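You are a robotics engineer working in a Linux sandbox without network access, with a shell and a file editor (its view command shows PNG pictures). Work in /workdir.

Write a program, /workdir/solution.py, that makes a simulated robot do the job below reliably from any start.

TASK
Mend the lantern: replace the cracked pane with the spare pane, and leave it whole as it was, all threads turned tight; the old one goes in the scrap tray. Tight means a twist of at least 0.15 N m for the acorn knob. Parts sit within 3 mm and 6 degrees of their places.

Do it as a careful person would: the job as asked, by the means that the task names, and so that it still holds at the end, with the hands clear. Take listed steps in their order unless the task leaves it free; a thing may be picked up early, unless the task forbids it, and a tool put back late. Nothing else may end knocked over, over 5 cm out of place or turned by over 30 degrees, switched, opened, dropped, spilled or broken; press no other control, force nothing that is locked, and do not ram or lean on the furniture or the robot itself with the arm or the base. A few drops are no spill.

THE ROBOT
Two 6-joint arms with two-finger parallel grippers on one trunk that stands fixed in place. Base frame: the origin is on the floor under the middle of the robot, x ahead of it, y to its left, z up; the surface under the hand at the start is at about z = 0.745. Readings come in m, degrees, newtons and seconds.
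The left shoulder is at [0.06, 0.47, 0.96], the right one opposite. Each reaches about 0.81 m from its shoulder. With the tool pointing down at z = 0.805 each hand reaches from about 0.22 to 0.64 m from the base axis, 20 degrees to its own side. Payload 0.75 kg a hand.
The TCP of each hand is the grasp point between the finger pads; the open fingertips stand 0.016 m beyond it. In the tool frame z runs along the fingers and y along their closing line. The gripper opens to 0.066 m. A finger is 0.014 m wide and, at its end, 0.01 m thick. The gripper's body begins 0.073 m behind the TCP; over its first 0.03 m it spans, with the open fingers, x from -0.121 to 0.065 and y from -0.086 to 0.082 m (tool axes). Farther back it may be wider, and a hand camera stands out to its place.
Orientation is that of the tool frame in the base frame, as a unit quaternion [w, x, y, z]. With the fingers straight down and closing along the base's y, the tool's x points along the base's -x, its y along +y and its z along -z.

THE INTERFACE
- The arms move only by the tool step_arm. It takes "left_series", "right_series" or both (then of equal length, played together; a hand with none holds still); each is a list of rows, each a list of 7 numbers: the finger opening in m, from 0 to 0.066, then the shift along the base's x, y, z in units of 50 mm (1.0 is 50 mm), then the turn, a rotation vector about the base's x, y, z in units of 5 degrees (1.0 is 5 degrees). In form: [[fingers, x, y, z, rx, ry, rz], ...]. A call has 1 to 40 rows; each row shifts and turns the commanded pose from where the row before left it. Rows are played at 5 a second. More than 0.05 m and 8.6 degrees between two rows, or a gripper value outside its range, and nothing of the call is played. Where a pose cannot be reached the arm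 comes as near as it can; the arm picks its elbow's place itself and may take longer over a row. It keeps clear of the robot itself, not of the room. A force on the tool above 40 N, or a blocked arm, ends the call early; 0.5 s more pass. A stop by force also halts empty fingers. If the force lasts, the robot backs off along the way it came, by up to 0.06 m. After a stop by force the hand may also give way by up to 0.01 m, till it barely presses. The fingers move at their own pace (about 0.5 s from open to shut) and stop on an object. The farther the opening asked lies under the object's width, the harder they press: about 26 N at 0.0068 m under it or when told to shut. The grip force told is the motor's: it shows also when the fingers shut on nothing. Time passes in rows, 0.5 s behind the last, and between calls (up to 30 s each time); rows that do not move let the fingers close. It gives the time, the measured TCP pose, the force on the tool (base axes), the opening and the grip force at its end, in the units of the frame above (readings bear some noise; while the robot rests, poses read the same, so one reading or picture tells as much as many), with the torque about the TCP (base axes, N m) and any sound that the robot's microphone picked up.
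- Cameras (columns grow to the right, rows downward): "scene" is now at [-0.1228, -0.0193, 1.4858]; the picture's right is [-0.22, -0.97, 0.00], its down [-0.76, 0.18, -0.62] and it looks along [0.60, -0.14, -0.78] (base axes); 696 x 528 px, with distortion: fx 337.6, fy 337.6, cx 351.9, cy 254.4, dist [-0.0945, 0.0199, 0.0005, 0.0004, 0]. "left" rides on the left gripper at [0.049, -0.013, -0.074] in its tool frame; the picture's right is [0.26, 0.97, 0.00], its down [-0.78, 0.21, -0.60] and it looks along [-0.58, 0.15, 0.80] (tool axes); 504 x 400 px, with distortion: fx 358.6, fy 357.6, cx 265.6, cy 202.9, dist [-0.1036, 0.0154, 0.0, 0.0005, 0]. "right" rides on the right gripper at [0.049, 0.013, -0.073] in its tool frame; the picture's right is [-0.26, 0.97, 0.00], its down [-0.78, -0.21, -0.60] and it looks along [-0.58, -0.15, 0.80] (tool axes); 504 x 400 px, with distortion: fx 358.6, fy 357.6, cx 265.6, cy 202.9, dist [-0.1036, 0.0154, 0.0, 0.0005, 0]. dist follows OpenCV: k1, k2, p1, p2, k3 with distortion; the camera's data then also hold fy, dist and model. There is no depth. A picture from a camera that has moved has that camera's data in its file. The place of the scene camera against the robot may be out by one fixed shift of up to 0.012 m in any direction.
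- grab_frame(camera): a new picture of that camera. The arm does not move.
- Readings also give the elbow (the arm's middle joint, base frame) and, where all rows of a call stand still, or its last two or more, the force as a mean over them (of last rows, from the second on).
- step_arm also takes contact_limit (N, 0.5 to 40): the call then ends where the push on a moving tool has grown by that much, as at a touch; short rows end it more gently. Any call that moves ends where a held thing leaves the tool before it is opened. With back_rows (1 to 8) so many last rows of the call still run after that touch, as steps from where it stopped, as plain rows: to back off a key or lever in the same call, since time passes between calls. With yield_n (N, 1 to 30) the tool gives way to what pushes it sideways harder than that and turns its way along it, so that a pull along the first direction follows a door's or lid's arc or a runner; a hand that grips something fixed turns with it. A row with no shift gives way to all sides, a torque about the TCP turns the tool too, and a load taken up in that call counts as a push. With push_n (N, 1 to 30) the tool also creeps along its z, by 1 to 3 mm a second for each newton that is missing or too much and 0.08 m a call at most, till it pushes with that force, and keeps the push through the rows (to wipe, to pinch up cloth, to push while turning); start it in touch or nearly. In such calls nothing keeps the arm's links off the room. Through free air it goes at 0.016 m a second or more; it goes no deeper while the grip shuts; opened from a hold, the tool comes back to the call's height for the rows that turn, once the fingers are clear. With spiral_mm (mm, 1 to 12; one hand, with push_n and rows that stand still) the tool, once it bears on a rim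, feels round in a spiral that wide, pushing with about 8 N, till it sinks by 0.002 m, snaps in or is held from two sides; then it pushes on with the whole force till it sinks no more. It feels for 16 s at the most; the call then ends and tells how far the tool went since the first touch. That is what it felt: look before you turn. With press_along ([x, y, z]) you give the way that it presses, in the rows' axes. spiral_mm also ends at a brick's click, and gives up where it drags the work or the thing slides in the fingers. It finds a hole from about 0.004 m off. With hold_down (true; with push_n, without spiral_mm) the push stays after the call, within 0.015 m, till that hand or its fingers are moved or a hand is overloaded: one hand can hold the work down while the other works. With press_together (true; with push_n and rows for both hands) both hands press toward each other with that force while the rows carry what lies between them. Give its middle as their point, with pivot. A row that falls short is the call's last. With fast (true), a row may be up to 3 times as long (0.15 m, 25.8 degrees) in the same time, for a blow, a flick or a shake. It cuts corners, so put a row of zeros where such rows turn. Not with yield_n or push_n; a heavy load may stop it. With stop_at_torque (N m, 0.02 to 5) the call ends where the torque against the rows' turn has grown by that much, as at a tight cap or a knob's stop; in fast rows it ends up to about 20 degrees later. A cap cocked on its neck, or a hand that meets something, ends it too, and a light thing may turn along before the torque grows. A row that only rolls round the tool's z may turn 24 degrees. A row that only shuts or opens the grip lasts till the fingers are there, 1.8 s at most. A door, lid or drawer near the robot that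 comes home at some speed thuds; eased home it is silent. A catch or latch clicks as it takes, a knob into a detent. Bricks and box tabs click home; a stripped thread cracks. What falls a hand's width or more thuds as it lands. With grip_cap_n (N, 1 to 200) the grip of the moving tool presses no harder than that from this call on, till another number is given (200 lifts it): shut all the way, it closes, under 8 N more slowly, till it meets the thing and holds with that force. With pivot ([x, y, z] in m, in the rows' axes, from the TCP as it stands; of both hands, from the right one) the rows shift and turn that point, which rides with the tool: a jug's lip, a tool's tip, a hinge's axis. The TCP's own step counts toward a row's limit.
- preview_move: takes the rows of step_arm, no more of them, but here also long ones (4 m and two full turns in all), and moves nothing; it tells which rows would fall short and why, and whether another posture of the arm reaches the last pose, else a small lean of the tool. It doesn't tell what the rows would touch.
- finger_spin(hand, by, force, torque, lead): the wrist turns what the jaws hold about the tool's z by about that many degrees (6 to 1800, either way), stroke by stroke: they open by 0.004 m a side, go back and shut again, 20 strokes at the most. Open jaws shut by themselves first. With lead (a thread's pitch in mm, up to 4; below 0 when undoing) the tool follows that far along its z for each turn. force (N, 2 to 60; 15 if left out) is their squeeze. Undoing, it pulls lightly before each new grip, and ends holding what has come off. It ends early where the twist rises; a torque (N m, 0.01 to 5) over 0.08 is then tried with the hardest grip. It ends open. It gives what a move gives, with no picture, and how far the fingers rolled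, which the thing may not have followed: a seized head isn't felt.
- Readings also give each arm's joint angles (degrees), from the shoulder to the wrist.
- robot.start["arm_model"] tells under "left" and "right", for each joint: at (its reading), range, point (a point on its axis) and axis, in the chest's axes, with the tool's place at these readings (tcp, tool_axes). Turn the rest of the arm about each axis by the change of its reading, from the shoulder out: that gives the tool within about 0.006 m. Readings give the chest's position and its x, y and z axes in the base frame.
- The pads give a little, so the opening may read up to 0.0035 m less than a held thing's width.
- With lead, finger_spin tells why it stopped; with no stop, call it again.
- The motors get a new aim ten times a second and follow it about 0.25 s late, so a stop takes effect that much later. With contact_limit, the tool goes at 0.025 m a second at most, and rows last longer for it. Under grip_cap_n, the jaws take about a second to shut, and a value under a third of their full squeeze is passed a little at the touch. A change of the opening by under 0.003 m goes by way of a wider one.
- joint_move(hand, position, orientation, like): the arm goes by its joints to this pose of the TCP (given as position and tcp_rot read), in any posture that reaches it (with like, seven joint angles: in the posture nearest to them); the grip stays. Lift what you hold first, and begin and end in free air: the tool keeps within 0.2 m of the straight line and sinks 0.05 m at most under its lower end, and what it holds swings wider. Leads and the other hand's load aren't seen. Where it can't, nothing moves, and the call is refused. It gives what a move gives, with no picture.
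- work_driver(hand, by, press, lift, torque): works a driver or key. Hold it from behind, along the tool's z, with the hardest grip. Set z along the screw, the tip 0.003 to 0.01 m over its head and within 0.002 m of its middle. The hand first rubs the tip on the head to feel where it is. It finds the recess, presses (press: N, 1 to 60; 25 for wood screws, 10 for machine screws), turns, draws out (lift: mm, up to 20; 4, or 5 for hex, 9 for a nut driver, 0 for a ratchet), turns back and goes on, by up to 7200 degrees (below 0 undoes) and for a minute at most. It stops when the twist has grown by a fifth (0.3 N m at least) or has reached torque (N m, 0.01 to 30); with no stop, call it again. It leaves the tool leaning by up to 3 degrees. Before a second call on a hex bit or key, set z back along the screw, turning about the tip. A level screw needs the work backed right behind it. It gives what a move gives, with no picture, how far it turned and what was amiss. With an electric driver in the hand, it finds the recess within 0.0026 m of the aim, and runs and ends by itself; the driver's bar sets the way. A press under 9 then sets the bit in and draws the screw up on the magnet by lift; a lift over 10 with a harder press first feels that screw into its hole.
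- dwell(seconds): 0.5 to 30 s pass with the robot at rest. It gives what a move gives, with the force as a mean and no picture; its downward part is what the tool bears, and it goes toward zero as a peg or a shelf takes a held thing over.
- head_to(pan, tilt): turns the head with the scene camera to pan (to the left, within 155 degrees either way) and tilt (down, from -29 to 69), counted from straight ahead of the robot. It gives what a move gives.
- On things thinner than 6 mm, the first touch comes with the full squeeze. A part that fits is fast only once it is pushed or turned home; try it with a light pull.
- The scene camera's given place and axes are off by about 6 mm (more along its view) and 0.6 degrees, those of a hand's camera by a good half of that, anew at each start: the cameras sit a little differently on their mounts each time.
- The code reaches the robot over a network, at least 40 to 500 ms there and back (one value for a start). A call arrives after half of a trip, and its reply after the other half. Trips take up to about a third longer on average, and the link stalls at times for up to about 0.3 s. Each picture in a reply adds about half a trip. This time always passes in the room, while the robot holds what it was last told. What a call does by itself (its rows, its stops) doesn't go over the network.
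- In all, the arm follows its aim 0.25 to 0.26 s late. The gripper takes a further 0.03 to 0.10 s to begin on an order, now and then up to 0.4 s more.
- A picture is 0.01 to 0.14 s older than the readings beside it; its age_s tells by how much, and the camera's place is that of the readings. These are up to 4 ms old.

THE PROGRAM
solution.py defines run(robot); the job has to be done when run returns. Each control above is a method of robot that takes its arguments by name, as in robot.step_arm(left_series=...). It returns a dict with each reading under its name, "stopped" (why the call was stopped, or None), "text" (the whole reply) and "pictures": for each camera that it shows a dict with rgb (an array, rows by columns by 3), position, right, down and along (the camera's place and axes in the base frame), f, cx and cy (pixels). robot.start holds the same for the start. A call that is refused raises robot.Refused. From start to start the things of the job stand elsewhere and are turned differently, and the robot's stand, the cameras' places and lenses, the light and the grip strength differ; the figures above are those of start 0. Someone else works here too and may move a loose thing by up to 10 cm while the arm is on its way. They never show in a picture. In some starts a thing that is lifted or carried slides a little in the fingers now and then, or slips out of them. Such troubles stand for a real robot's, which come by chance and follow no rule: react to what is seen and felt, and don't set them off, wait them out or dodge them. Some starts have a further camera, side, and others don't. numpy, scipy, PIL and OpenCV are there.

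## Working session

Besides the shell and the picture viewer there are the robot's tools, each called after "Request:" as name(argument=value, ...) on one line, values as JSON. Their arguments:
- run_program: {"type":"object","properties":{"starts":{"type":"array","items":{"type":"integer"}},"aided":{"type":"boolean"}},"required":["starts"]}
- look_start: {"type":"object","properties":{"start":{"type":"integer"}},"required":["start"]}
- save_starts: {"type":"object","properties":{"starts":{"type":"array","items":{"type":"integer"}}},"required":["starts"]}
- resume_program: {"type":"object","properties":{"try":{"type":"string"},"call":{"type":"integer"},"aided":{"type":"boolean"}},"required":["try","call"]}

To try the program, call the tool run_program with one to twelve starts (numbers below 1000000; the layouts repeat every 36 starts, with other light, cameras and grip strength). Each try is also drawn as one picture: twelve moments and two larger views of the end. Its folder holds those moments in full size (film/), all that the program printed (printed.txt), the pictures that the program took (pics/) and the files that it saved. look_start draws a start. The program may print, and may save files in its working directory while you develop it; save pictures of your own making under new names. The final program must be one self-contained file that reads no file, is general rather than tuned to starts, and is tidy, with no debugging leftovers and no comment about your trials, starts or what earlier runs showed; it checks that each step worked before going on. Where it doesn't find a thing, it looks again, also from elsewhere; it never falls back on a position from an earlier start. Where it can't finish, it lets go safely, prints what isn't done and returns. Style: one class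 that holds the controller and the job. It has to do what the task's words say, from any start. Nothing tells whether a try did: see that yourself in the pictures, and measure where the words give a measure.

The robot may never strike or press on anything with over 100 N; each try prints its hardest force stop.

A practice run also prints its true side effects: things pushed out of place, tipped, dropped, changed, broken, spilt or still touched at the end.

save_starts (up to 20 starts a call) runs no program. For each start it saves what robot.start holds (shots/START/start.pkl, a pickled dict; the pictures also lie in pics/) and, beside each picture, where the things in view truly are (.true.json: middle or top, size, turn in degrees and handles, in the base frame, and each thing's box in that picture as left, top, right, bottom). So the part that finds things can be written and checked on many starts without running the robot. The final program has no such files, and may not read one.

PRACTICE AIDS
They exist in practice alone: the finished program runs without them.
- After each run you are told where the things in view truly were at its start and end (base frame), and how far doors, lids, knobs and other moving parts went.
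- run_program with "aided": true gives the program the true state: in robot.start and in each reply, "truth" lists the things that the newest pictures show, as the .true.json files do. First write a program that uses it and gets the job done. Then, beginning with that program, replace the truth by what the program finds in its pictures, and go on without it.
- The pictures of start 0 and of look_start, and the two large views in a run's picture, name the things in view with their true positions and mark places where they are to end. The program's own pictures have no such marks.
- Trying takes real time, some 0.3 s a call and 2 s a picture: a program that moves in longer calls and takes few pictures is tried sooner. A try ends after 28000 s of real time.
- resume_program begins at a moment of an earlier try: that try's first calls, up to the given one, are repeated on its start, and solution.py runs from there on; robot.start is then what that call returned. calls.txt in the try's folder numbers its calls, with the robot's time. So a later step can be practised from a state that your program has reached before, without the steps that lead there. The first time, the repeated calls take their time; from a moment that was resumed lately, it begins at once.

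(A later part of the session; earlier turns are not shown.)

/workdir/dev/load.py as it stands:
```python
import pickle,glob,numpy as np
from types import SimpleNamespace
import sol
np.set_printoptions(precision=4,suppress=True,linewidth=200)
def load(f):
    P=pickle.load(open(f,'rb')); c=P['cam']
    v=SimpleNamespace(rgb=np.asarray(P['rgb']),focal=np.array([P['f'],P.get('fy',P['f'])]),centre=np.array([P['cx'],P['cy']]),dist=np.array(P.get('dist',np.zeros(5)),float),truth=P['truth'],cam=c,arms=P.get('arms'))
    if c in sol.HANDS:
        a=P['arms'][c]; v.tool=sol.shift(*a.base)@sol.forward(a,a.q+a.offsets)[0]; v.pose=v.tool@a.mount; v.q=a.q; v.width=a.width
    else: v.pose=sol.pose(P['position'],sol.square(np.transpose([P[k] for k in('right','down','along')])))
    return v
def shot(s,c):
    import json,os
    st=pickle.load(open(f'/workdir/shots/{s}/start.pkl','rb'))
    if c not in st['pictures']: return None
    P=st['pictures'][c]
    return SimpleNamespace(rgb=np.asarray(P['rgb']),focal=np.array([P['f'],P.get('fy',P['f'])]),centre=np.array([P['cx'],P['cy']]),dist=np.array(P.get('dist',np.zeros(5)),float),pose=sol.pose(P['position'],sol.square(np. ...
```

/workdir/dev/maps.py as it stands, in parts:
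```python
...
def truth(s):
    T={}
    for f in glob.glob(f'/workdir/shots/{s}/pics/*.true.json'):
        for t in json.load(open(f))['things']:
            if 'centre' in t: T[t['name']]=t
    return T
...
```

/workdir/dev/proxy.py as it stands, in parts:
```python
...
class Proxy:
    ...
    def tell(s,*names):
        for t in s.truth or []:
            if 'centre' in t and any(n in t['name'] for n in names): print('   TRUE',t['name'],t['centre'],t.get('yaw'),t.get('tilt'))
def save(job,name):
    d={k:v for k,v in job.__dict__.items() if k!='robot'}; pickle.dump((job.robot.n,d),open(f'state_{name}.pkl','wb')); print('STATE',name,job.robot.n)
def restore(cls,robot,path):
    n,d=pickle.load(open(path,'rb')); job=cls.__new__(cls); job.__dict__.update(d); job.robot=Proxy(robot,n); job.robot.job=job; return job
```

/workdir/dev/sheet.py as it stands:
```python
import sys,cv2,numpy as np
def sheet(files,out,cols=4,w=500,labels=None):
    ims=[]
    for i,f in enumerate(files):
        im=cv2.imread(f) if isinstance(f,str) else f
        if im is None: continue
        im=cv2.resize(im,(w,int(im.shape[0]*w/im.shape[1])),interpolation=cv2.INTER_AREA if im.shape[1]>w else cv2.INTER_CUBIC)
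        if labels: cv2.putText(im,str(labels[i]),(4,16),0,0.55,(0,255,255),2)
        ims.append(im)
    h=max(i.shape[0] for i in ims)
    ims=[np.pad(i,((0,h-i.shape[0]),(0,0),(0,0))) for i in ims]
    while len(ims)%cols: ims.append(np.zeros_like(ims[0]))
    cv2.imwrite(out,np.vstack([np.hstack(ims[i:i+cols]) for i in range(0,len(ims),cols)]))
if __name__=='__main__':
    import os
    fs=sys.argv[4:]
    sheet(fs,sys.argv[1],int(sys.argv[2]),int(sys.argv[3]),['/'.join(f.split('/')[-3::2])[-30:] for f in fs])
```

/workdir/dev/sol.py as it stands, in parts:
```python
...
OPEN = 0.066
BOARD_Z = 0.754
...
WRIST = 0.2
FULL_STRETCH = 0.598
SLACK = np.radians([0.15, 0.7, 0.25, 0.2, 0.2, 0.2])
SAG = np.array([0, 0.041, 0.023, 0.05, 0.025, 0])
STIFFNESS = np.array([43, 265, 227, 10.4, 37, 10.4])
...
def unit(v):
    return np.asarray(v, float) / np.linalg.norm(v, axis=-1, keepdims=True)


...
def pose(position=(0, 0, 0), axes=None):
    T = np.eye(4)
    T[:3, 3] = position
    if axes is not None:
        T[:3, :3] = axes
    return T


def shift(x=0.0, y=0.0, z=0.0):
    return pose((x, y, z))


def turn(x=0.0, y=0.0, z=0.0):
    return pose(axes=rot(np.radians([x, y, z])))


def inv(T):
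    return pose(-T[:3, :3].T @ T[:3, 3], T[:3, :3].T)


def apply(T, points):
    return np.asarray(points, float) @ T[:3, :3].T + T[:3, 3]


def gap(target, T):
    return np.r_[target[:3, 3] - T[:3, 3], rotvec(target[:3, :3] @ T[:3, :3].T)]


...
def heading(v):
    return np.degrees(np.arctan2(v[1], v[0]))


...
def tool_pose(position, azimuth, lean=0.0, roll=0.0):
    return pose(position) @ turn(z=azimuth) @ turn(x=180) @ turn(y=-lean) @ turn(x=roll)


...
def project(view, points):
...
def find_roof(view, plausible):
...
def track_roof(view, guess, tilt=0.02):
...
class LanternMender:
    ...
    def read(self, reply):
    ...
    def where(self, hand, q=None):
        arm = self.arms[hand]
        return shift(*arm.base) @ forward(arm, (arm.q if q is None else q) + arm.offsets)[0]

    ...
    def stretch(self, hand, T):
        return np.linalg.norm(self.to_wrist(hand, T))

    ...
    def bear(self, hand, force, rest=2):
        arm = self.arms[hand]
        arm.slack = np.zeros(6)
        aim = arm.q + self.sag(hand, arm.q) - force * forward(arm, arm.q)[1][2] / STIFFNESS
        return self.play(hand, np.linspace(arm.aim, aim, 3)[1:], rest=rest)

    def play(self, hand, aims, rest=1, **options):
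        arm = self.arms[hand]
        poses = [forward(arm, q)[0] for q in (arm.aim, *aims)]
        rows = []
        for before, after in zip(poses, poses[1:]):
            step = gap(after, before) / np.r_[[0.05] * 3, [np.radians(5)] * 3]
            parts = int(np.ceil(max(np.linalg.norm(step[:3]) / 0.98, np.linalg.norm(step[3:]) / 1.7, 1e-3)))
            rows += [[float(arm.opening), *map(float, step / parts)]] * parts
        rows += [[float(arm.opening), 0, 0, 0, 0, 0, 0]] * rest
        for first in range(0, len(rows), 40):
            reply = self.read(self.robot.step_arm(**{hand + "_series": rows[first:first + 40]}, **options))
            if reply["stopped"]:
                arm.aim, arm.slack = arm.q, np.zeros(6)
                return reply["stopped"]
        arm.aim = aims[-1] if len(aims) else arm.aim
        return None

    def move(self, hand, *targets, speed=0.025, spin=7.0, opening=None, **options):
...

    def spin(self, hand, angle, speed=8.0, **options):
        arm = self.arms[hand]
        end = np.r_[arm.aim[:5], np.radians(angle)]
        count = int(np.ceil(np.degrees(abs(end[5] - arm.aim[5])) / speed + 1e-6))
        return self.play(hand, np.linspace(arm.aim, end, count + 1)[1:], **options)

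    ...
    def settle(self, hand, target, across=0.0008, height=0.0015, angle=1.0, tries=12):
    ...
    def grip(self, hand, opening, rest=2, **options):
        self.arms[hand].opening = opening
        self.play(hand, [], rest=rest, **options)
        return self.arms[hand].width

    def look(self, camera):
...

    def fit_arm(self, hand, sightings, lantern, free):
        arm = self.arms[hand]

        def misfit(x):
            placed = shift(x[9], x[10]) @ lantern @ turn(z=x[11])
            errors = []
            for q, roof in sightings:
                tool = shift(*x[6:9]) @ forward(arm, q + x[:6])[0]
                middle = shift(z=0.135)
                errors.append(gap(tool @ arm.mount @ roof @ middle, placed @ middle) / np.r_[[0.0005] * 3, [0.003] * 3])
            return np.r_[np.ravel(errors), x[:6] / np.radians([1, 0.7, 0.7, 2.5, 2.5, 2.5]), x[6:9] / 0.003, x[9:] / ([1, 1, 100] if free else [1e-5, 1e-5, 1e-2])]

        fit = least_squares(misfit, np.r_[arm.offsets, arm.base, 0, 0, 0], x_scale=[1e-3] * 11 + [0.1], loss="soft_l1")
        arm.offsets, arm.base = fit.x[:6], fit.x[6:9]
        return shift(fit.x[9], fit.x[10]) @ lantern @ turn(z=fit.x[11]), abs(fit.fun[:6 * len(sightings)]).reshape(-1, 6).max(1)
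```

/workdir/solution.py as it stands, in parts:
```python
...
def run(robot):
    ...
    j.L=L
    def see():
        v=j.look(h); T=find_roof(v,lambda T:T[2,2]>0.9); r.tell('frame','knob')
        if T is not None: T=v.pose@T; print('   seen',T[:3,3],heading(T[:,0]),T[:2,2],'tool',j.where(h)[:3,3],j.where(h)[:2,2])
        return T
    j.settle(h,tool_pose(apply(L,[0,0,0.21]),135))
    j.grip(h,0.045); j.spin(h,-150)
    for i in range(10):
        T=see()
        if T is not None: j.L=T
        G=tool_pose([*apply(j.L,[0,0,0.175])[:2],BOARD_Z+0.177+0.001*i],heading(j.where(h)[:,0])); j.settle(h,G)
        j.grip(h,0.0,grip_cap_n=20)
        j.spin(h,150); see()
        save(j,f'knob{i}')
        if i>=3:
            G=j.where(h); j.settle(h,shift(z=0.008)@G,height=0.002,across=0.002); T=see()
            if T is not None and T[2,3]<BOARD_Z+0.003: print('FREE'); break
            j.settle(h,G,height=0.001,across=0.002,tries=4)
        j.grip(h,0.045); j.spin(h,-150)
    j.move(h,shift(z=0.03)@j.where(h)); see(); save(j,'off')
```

```bash
cd /workdir; python3 - <<'E'
s=open('/workdir/dev/sol.py').read()
s=s.replace("def play(self, hand, aims, rest=1, **options):","def play(self, hand, aims, rest=1, most=8.5, **options):")
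s=s.replace("np.linalg.norm(step[3:]) / 1.7, 1e-3)))","np.linalg.norm(step[3:]) * 5 / most, 1e-3)))")
s=s.replace('''        count = int(np.ceil(np.degrees(abs(end[5] - arm.aim[5])) / speed + 1e-6))
        return self.play(hand, np.linspace(arm.aim, end, count + 1)[1:], **options)''','''        count = int(np.ceil(np.degrees(abs(end[5] - arm.aim[5])) / speed + 1e-6))
        return self.play(hand, np.linspace(arm.aim, end, count + 1)[1:], most=23, **options)''').replace("def spin(self, hand, angle, speed=8.0","def spin(self, hand, angle, speed=16.0")
open('/workdir/dev/sol.py','w').write(s)
s=open('/workdir/solution.py').read()
s=s[:s.index('    def see():')]+'''    def see():
        v=j.look(h); T=track_roof(v,j.L); t={t['name']:t for t in r.truth}; k,f=t['acorn knob'],t['lantern frame']
        print('   true',f['centre'],f['yaw'],f['tilt'],'knob',k['centre'][2],k['yaw'],'seen',None if T is None else (apply(T,[0,0,.175])*1e3).round(1),'tool',(j.where(h)[:3,3]*1e3).round(1),'F',a.force,'Tz',round(a.twist,2))
        return T
    j.settle(h,tool_pose(apply(L,[0,0,0.21]),135))
    j.grip(h,0.045); j.spin(h,-160)
    for i in range(14):
        G=tool_pose([*apply(j.L,[0,0,0.175])[:2],BOARD_Z+0.177+0.0008*i],heading(j.where(h)[:,0])); j.settle(h,G)
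        j.grip(h,0.0,grip_cap_n=20); j.bear(h,8); print('  pressed',a.force)
        j.spin(h,160); T=see()
        if T is not None: j.L=T
        j.bear(h,0)
        save(j,f'knob{i}')
        if i>=7:
            G=j.where(h); j.settle(h,shift(z=0.012)@G,height=0.003,across=0.002); T=see()
            if T is not None and T[2,3]<BOARD_Z+0.003: print('FREE'); break
            j.settle(h,G,height=0.001,across=0.002,tries=4)
        j.grip(h,0.045); j.spin(h,-160)
    j.move(h,shift(z=0.03)@j.where(h)); see(); save(j,'off')
'''
open('/workdir/solution.py','w').write(s)
E
```

```text
(no output)
```

Request:
run_program(starts=[1], aided=true)

```text
start 1: the program ran to its end; ended at 202 s after 116 calls; force stops 0; side effects: lantern knob is still touched; picture: runs/018_start1/film.png
truly, at the start (base frame, m): lantern frame middle [0.412, 0.039, 0.838], turned -89.0 degrees; spare pane middle [0.451, -0.131, 0.8], turned -92.0 degrees; blue pane middle [0.411, 0.078, 0.814], turned -179.0 degrees; toadstool roof middle [0.412, 0.039, 0.887], turned -89.0 degrees; acorn knob middle [0.412, 0.039, 0.928], turned -89.0 degrees; cracked pane middle [0.373, 0.038, 0.814], turned -89.0 degrees; scrap tray top [0.347, -0.134, 0.758], turned -95.0 degrees; scrap tray middle [0.347, -0.134, 0.763], turned -95.0 degrees; lantern project board middle [0.418, -0.015, 0.756], turned -92.0 degrees
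truly, at the end (base frame, m): lantern frame middle [0.41, 0.041, 0.838], turned -94.0 degrees; spare pane middle [0.451, -0.131, 0.8], turned -92.0 degrees; blue pane middle [0.413, 0.08, 0.814], turned 176.0 degrees; toadstool roof middle [0.411, 0.041, 0.887], turned -94.0 degrees; acorn knob middle [0.408, 0.043, 0.983], turned -95.0 degrees; cracked pane middle [0.371, 0.044, 0.814], turned -94.0 degrees; scrap tray top [0.347, -0.134, 0.758], turned -95.0 degrees; lantern project board middle [0.418, -0.015, 0.756], turned -92.0 degrees; scrap tray middle [0.347, -0.134, 0.763], turned -95.0 degrees; purple t-shirt middle [0.431, -0.488, 0.783]; laundry tray middle [0.427, -0.48, 0.772], turned -90.0 degrees; lantern leaflet middle [0.715, -0.235, 0.878], turned -87.0 degrees
```

```bash
cd /workdir; dev/tr | tail -n +4 | grep -v STATE | head -90
```

```text
[0.421  0.0443 0.754 ] -88.58259622155757 [1.1308 1.1986 0.6317 1.2089 0.5397 0.3296] [-0.0038  0.2657  0.1521 -2.0423 -1.4971 -1.9733] [-0.     -0.      0.0003] 0.9722222222222222
#22 32.6 L 2 grip_cap_n=20 p=412.8 43.1 934.5 F=4 -5 1 Tz=-0.02 w=24.4 gf=18 
  pressed [ 6.3 -7.7 11.7]
   true [0.412, 0.039, 0.838] -89.0 0 knob 0.929 -140.0 seen [420.6  44.7 928.8] tool [420.6  44.4 930.9] F [-4.5  6.4  1.9] Tz 0.06
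#29 49.3 L 2 grip_cap_n=20 p=411.9 43.5 934.5 F=-1 1 -0 Tz=0.01 w=23.8 gf=17 
  pressed [-0.5  0.6  4. ]
   true [0.412, 0.039, 0.838] -89.0 0 knob 0.93 176.0 seen [421.   45.1 928.9] tool [420.9  45.  931.6] F [-7.8  9.6  2.8] Tz 0.05
#43 73.5 L 2 grip_cap_n=20 p=412.2 43.6 933.3 F=-3 2 -0 Tz=-0.01 w=24.0 gf=18 
  pressed [-3.4  3.3  3.2]
   true [0.411, 0.04, 0.838] -92.0 0 knob 0.931 130.0 seen [420.   45.6 928.8] tool [420.1  44.7 930.3] F [-4.3  5.2  4.8] Tz 0.02
#61 102.5 L 2 grip_cap_n=20 p=411.1 44.4 934.7 F=9 -10 0 Tz=0.02 w=23.9 gf=18 
  pressed [-4.2  5.1  5. ]
   true [0.411, 0.04, 0.838] -92.0 0 knob 0.932 86.0 seen [420.1  45.8 928.8] tool [419.9  45.4 931.7] F [-2.8  2.1  5.4] Tz 0.03
#74 125.6 L 2 grip_cap_n=20 p=411.5 44.2 938.8 F=9 -11 2 Tz=-0.01 w=23.8 gf=18 
  pressed [ 0.4 -0.7  4.8]
   true [0.411, 0.04, 0.838] -92.0 0 knob 0.933 40.0 seen [420.3  46.  928.8] tool [419.9  45.7 936. ] F [-6.   6.6  2.5] Tz 0.02
#84 145.5 L 2 grip_cap_n=20 p=412.0 44.6 939.1 F=8 -9 -0 Tz=0.01 w=23.7 gf=18 
  pressed [-7.   6.4  2.2]
   true [0.411, 0.04, 0.838] -92.0 0 knob 0.934 -4.0 seen [420.9  46.7 928.6] tool [420.4  45.9 936.3] F [ 0.8 -0.9  7.8] Tz 0.05
#99 171.0 L 2 grip_cap_n=20 p=412.0 44.5 940.3 F=6 -8 3 Tz=0.03 w=23.6 gf=17 
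  pressed [0.  0.2 7.7]
   true [0.41, 0.041, 0.838] -94.0 0 knob 0.935 -50.0 seen [419.7  46.8 928.8] tool [419.7  44.5 937.4] F [ 5.5 -6.3 10.9] Tz 0.05
#108 189.9 L 2 grip_cap_n=20 p=411.7 44.8 942.6 F=2 -3 -0 Tz=0.03 w=23.5 gf=18 
  pressed [ 0.1 -2.1  5.8]
   true [0.41, 0.041, 0.838] -94.0 0 knob 0.935 -95.0 seen [419.3  47.1 928.9] tool [418.8  45.2 939.2] F [ 0.1 -1.1  5. ] Tz 0.02
   true [0.41, 0.041, 0.838] -94.0 0 knob 0.95 -95.0 seen [419.3  47.2 928.8] tool [418.9  44.9 954.5] F [-8.4 10.1 -2.7] Tz 0.01
FREE
   true [0.41, 0.041, 0.838] -94.0 0 knob 0.983 -95.0 seen [419.6  47.2 928.6] tool [417.2  46.9 987. ] F [-7.   8.8 -3.4] Tz -0.01
```

```bash
cd /workdir; python3 - <<'E'
s=open('/workdir/dev/sol.py').read()
k=s.index('    def fit_arm(')
s=s[:k]+'''    def facing(self, hand, point):
        return heading(self.arms[hand].points[1][:2] - np.asarray(point)[:2])

    def viewpoint(self, hand, point, distance, swing=0.0, lean=0.0, floor=0.99):
        for lean in np.arange(lean, 61, 3):
            T = tool_pose((0, 0, 0), self.facing(hand, point) + swing, lean)
            T[:3, 3] = point - apply(T @ self.arms[hand].mount, distance * unit([0, -0.15, 1]))
            T[:3, 3] += max(floor - T[2, 3], 0) / (T @ self.arms[hand].mount)[2, 2] * (T @ self.arms[hand].mount)[:3, 2]
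            if self.stretch(hand, T) < EASY_STRETCH:
                break
        return T

    def touch_down(self, hand, force=5.0):
        for _ in range(6):
            before = self.where(hand)[2, 3]
            self.bear(hand, force)
            if before - self.where(hand)[2, 3] < 0.0005:
                if self.arms[hand].force[2] > 2.5:
                    break
                force += 2
        self.bear(hand, 0)

'''+s[k:]
s=s.replace("FULL_STRETCH = 0.598\n","FULL_STRETCH = 0.598\nEASY_STRETCH = 0.587\n")
open('/workdir/dev/sol.py','w').write(s)
E
cat > solution.py <<'E'
import sys; sys.path.insert(0,'/workdir/dev')
from sol import *
from proxy import *
def run(robot):
    j=restore(LanternMender,robot,'/workdir/runs/018_start1/state_off.pkl'); r=j.robot; h='left'; a=j.arms[h]
    up=lambda T:T[2,2]>0.95 and abs(T[2,3]-BOARD_Z)<0.03
    L=j.L=pose([*apply(j.L,[0,0,.135])[:2],BOARD_Z])@turn(z=heading(j.L[:,0]))
    j.spin(h,0)
    K=tool_pose([0.34,0.21,BOARD_Z+0.024],135)
    j.move(h,pose([0.34,0.21,0.98],K[:3,:3]),shift(z=0.03)@K); j.settle(h,K,across=0.003); j.touch_down(h); r.tell('knob'); j.look(h); j.grip(h,0.05)
    j.move(h,shift(z=0.05)@K); j.look(h); r.tell('knob'); j.move(h,shift(z=0.2)@K,opening=OPEN); j.look(h)
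    h='right'; S=[]; P=apply(L,[0,0,0.135])
    for sw,lean,dist in[(0,15,0.3),(40,10,0.24),(0,0,0.22),(-40,10,0.24),(0,35,0.2),(0,15,0.17)]:
        T=j.viewpoint(h,P,dist,sw,lean); j.move(h,T); v=j.look(h); F=find_roof(v,up); print(T[:3,3],T[:3,2],F is not None)
        if F is not None: S.append((v.q,F))
    _,e=j.fit_arm(h,S,L,False); b=j.arms[h]; print(e,np.degrees(b.offsets),b.base,b.mount_quality)
    j.move(h,j.viewpoint(h,P,0.4,0,30)); h='left'
    j.move(h,j.viewpoint(h,P,0.18,0,10)); v=j.look(h); T=track_roof(v,L); print(gap(T,L)); L=j.L=pose([*apply(T,[0,0,.135])[:2],BOARD_Z])@turn(z=heading(T[:,0]))
    G=tool_pose(apply(L,[0,0,0.151]),j.facing(h,L[:3,3]),12)@shift(z=-0.0095)
    j.move(h,shift(z=0.03)@G,opening=0.05); j.settle(h,G); j.look(h); print(j.grip(h,0,grip_cap_n=20)); j.bear(h,0); j.look(h); j.look('right'); save(j,'roofgrip')
    for dz in(0.01,0.03,0.075):
        j.settle(h,shift(z=dz)@G,across=0.002,height=0.003,tries=3); j.look('right'); r.tell('roof','frame')
    j.look(h); j.look('side')
    D=shift(0.48-L[0,3],0.20-L[1,3],-0.108)@G
    j.move(h,shift(z=0.183)@D,shift(z=0.025)@D); j.settle(h,shift(z=0.004)@D,across=0.003); j.touch_down(h); j.look(h); r.tell('roof'); j.grip(h,0.05); j.move(h,shift(z=0.04)@D,shift(z=0.2)@D,opening=OPEN)
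    P=apply(L,[0,0,0.1])
    for sw,lean,dist in[(0,0,0.2),(45,20,0.2),(45,-10,0.17)]:
        j.move(h,j.viewpoint(h,P,dist,sw,lean,0.96)); j.look(h)
    j.move(h,shift(z=0.25)@K); h='right'
    for sw,lean,dist in[(0,10,0.2),(-40,15,0.17)]:
        j.move(h,j.viewpoint(h,P,dist,sw,lean,0.96)); j.look(h)
    for P,sw,lean,dist in[([0.46,-0.126,0.8],0,10,0.22),([0.46,-0.126,0.8],-40,15,0.2),([0.356,-0.13,0.76],0,0,0.3)]:
        j.move(h,j.viewpoint(h,np.array(P),dist,sw,lean,0.93)); j.look(h)
    save(j,'open')
E
```

```text
(no output)
```

Request:
resume_program(try="runs/018_start1", call=116, aided=true)

```text
start 1: the program ran to its end; ended at 305 s after 81 calls; force stops 0; side effects: none; picture: runs/019_start1/film.png
truly, at the start (base frame, m): lantern frame middle [0.412, 0.039, 0.838], turned -89.0 degrees; spare pane middle [0.451, -0.131, 0.8], turned -92.0 degrees; blue pane middle [0.411, 0.078, 0.814], turned -179.0 degrees; toadstool roof middle [0.412, 0.039, 0.887], turned -89.0 degrees; acorn knob middle [0.412, 0.039, 0.928], turned -89.0 degrees; cracked pane middle [0.373, 0.038, 0.814], turned -89.0 degrees; scrap tray top [0.347, -0.134, 0.758], turned -95.0 degrees; scrap tray middle [0.347, -0.134, 0.763], turned -95.0 degrees; lantern project board middle [0.418, -0.015, 0.756], turned -92.0 degrees
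truly, at the end (base frame, m): lantern frame middle [0.41, 0.04, 0.838], turned -96.0 degrees; spare pane middle [0.451, -0.131, 0.8], turned -92.0 degrees; yellow pane middle [0.406, 0.002, 0.814], turned -6.0 degrees; green pane middle [0.449, 0.036, 0.814], turned 84.0 degrees; blue pane middle [0.414, 0.079, 0.814], turned 174.0 degrees; candle sleeve middle [0.41, 0.04, 0.798], turned -96.0 degrees; toadstool roof middle [0.469, 0.199, 0.779], turned -98.0 degrees; acorn knob middle [0.332, 0.206, 0.77], turned 111.0 degrees; cracked pane middle [0.371, 0.044, 0.814], turned -96.0 degrees; scrap tray top [0.347, -0.134, 0.758], turned -95.0 degrees; scrap tray middle [0.347, -0.134, 0.763], turned -95.0 degrees; lantern project board middle [0.418, -0.015, 0.756], turned -92.0 degrees; folded green t-shirt middle [0.407, 0.455, 0.776], turned -89.0 degrees; purple t-shirt middle [0.431, -0.488, 0.783]; folded green t-shirt middle [0.417, 0.459, 0.755], turned -91.0 degrees; laundry tray middle [0.427, -0.48, 0.772], turned -90.0 degrees
```

```bash
cd /workdir; dev/tr | head -60; ls runs/019*/c*.png | xargs -n1 basename | tr '\n' ' '
```

```text
   TRUE acorn knob [0.332, 0.206, 0.771] 111.0 0
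   TRUE acorn knob [0.332, 0.206, 0.77] 111.0 0
[ 0.323  -0.0501  1.0509] [ 0.1476  0.2126 -0.9659] True
[ 0.4113 -0.0446  1.0079] [-0.0205  0.224  -0.9744] True
[ 0.3677 -0.0029  0.998 ] [ 0.0892  0.1285 -0.9877] True
[0.3212 0.0373 1.003 ] [ 0.2659  0.0725 -0.9613] True
[ 0.2682 -0.1138  0.99  ] [ 0.327   0.4712 -0.8192] True
[ 0.3524 -0.0197  0.99  ] [ 0.1476  0.2126 -0.9659] True
[0.8907 0.8874 0.6675 1.2039 0.7858 0.5488] [ 2.2931  0.2619  0.232  -1.4959 -0.4525  1.5113] [ 0.024  -0.0032 -0.0012] 0.9722222222222222
[ 0.0011 -0.0014 -0.     -0.0022 -0.0006 -0.0303]
#153 252.5 L 2 grip_cap_n=20 p=411.4 45.8 916.9 F=-7 7 -1 Tz=0.0 w=30.6 gf=19 
0.0306
STATE roofgrip 156
   TRUE lantern frame [0.41, 0.04, 0.838] -96.0 0
   TRUE toadstool roof [0.411, 0.04, 0.898] -96.0 0
   TRUE lantern frame [0.41, 0.04, 0.838] -96.0 0
   TRUE toadstool roof [0.411, 0.041, 0.917] -96.0 1
   TRUE lantern frame [0.41, 0.04, 0.838] -96.0 0
   TRUE toadstool roof [0.411, 0.039, 0.967] -96.0 2
   TRUE toadstool roof [0.469, 0.199, 0.779] -98.0 0
STATE open 197
c124_left.png c127_left.png c129_left.png c131_right.png c133_right.png c135_right.png c137_right.png c139_right.png c141_right.png c144_left.png c152_left.png c155_left.png c156_right.png c160_right.png c163_right.png c167_right.png c168_left.png c169_side.png c178_left.png c182_left.png c184_left.png c186_left.png c189_right.png c191_right.png c193_right.png c195_right.png c197_right.png 
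```

```bash
cd /workdir/runs/019_start1; python3 ../../dev/sheet.py ../../dev/a.png 4 504 c127_left.png c155_left.png c167_right.png c168_left.png c182_left.png c184_left.png c186_left.png c189_right.png c191_right.png c193_right.png c195_right.png c197_right.png
```

```text
(no output)
```

View /workdir/dev/a.png

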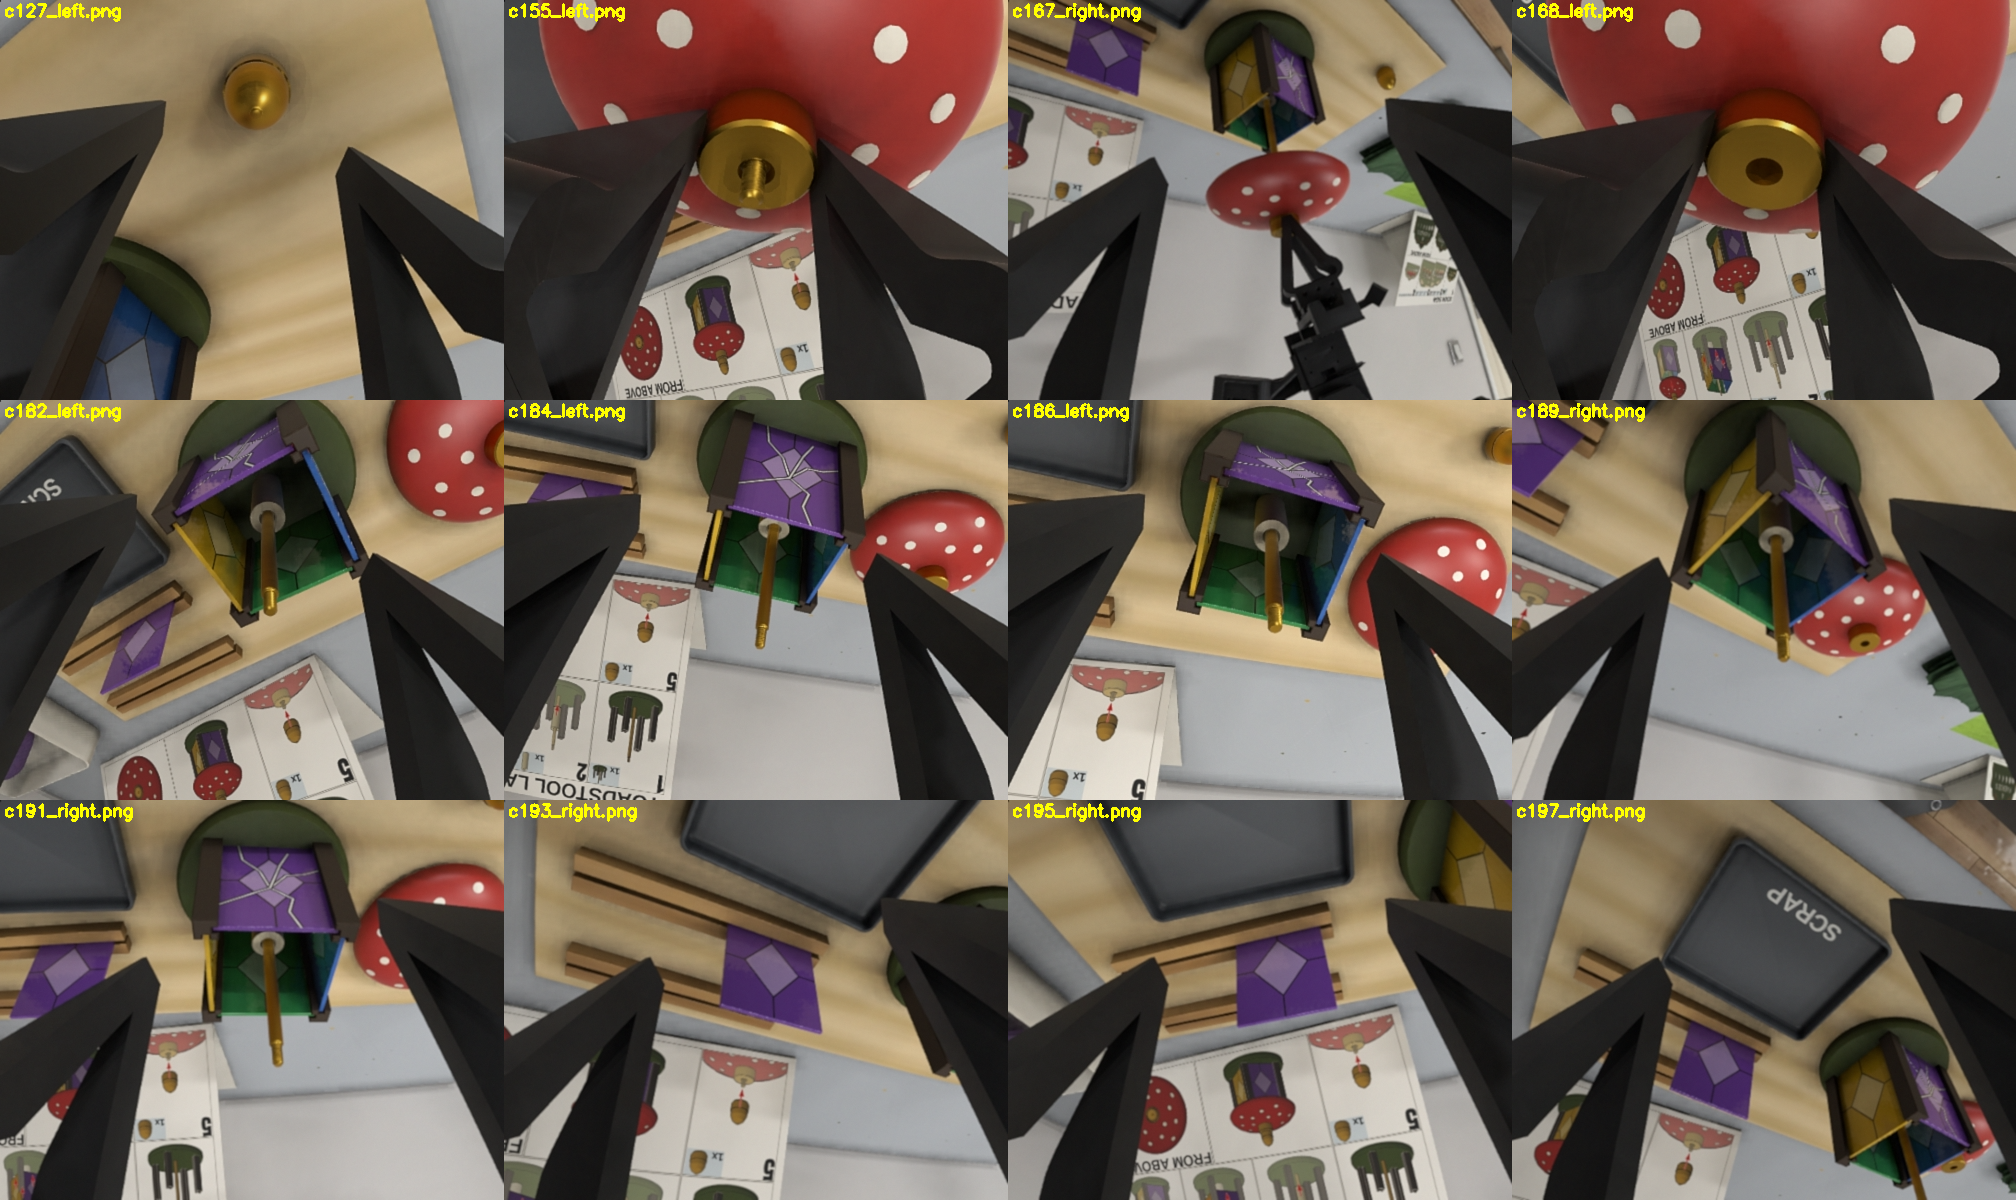

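```bash
cd /workdir/runs/019_start1; python3 - <<'E'
import cv2,numpy as np
def c(f,x0,y0,x1,y1,s):
    im=cv2.imread(f)[y0:y1,x0:x1]; im=(255*(im/255.)**0.6).astype(np.uint8); return cv2.resize(im,None,fx=s,fy=s,interpolation=cv2.INTER_CUBIC)
cv2.imwrite('../../dev/a.png',np.hstack([c('c186_left.png',160,0,390,250,4),c('c182_left.png',150,0,380,250,4)]))
E
```

```text
(no output)
```

View /workdir/dev/a.png

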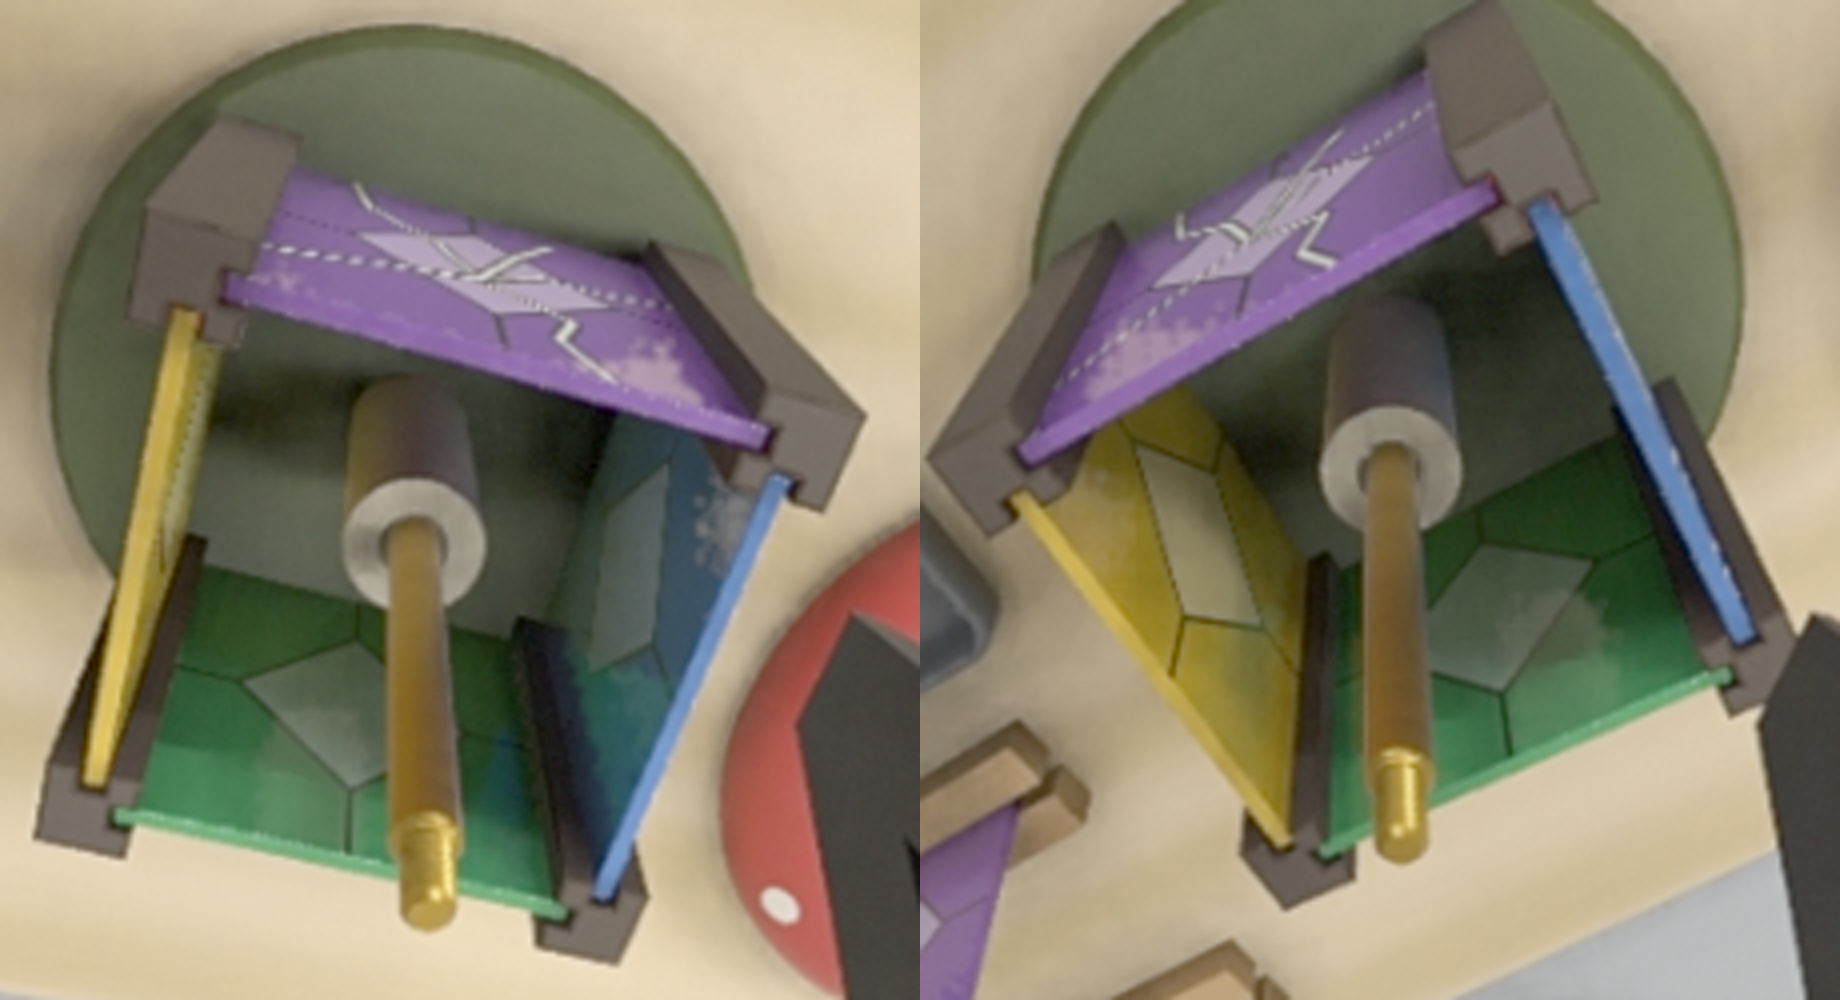

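```bash
cd /workdir; cat >> dev/load.py <<'E'
import cv2
def ortho(v,T,x0,x1,y0,y1,s,gamma=0.6,grid=5):
    X,Y=np.meshgrid(np.arange(x0,x1,1/s),np.arange(y1,y0,-1/s)); P=np.c_[X.ravel(),Y.ravel(),0*X.ravel()]/1000
    px=sol.project(v,sol.apply(sol.inv(v.pose)@T,P)).reshape(*X.shape,2).astype(np.float32)
    im=cv2.remap(np.ascontiguousarray(v.rgb[...,::-1]),px,None,cv2.INTER_CUBIC); im=(255*(im/255.)**gamma).astype(np.uint8)
    if grid:
        for x in np.arange(np.ceil(x0/grid)*grid,x1,grid):
            for y in np.arange(np.ceil(y0/grid)*grid,y1,grid): cv2.circle(im,(int(round((x-x0)*s)),int(round((y1-y)*s))),1,(0,255,255),-1)
    return im
E
cat > dev/t9.py <<'E'
import sys; sys.path.insert(0,'/workdir/dev')
from sol import *; from load import *
L=pickle.load(open('runs/019_start1/state_open.pkl','rb'))[1]['L']
rows=[]
for f in('c186_left','c182_left','c189_right'):
    v=load(f'runs/019_start1/{f}.pkl')
    rows.append(np.hstack([ortho(v,L@shift(z=0.108)@turn(z=90*k),25,53,25,53,14) for k in range(4)]))
cv2.imwrite('dev/a.png',np.vstack(rows))
E
python3 dev/t9.py
```

```text
(no output)
```

View /workdir/dev/a.png

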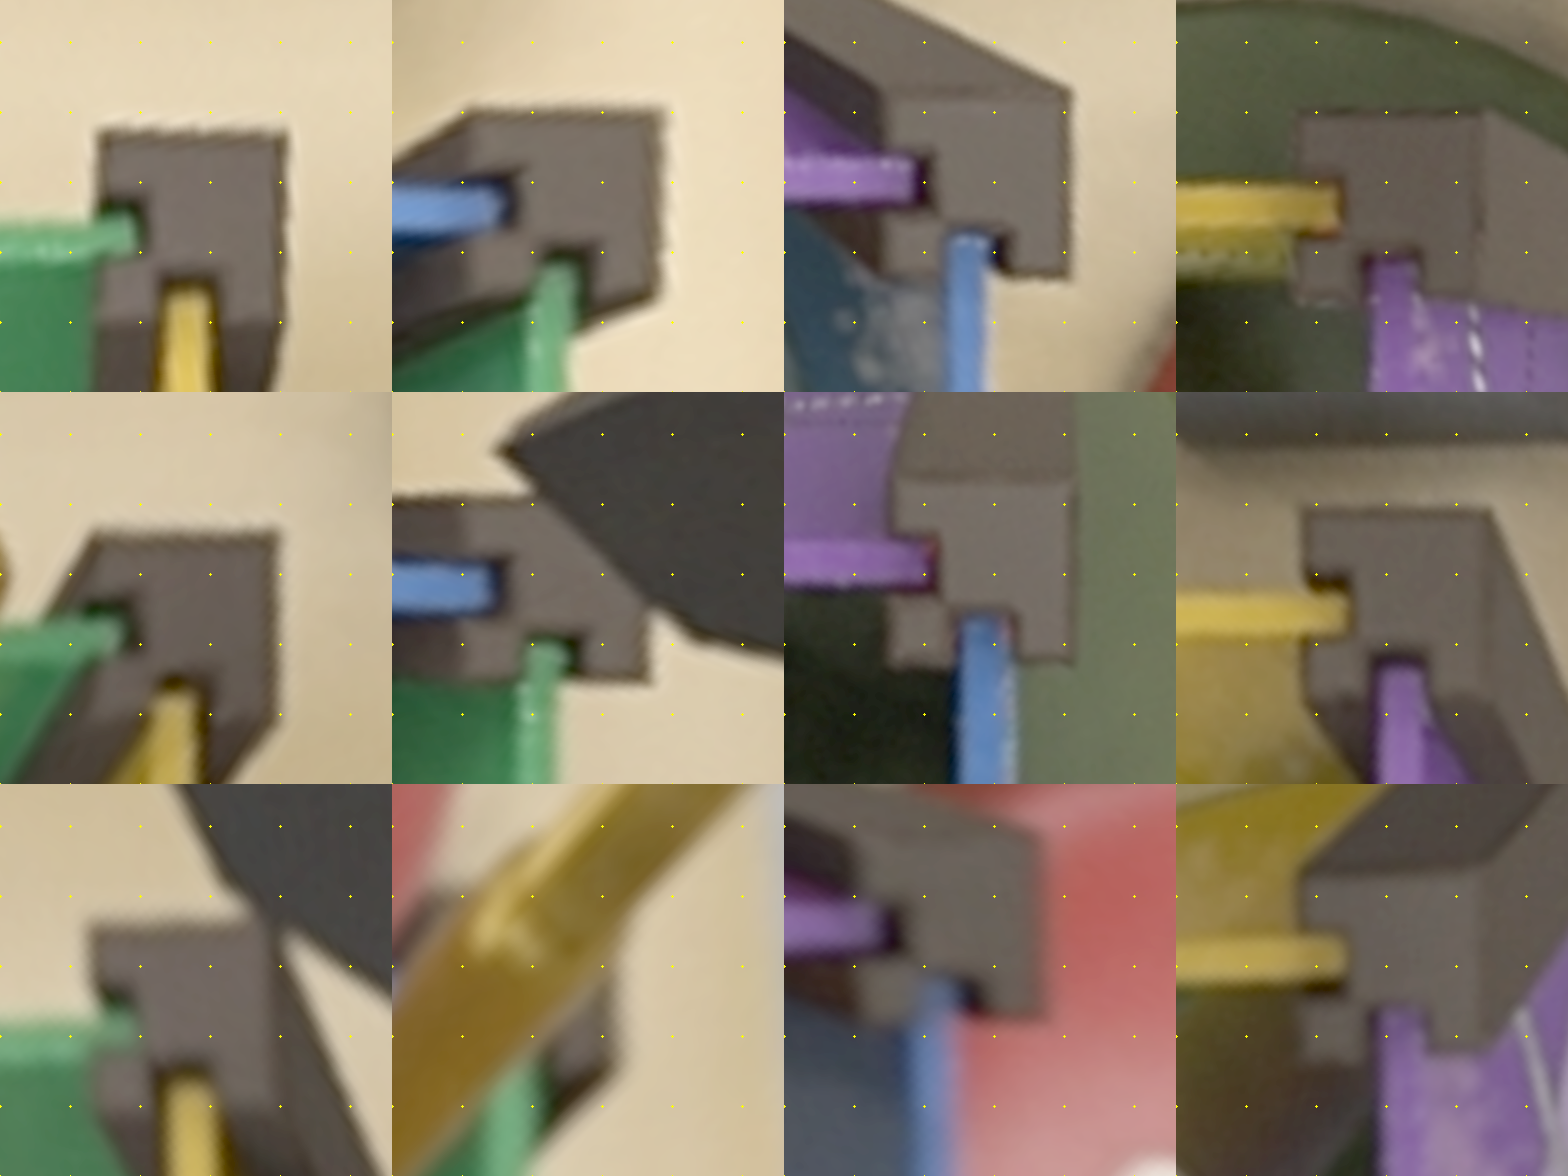

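```bash
cd /workdir; cat > dev/t10.py <<'E'
import sys; sys.path.insert(0,'/workdir/dev')
from sol import *; from load import *; from maps import truth; from sheet import sheet
ims=[]
for s in range(0,36):
    t=truth(s); v=shot(s,'scene'); b=t['lantern project board']
    im=ortho(v,pose([*b['centre'][:2],0.754])@turn(z=-90),-380,380,-260,260,0.43,gamma=1,grid=0); cv2.putText(im,str(s),(3,18),0,.6,(0,255,255),2); ims.append(im)
sheet(ims,'dev/a.png',6,327)
E
python3 dev/t10.py
```

```text
(no output)
```

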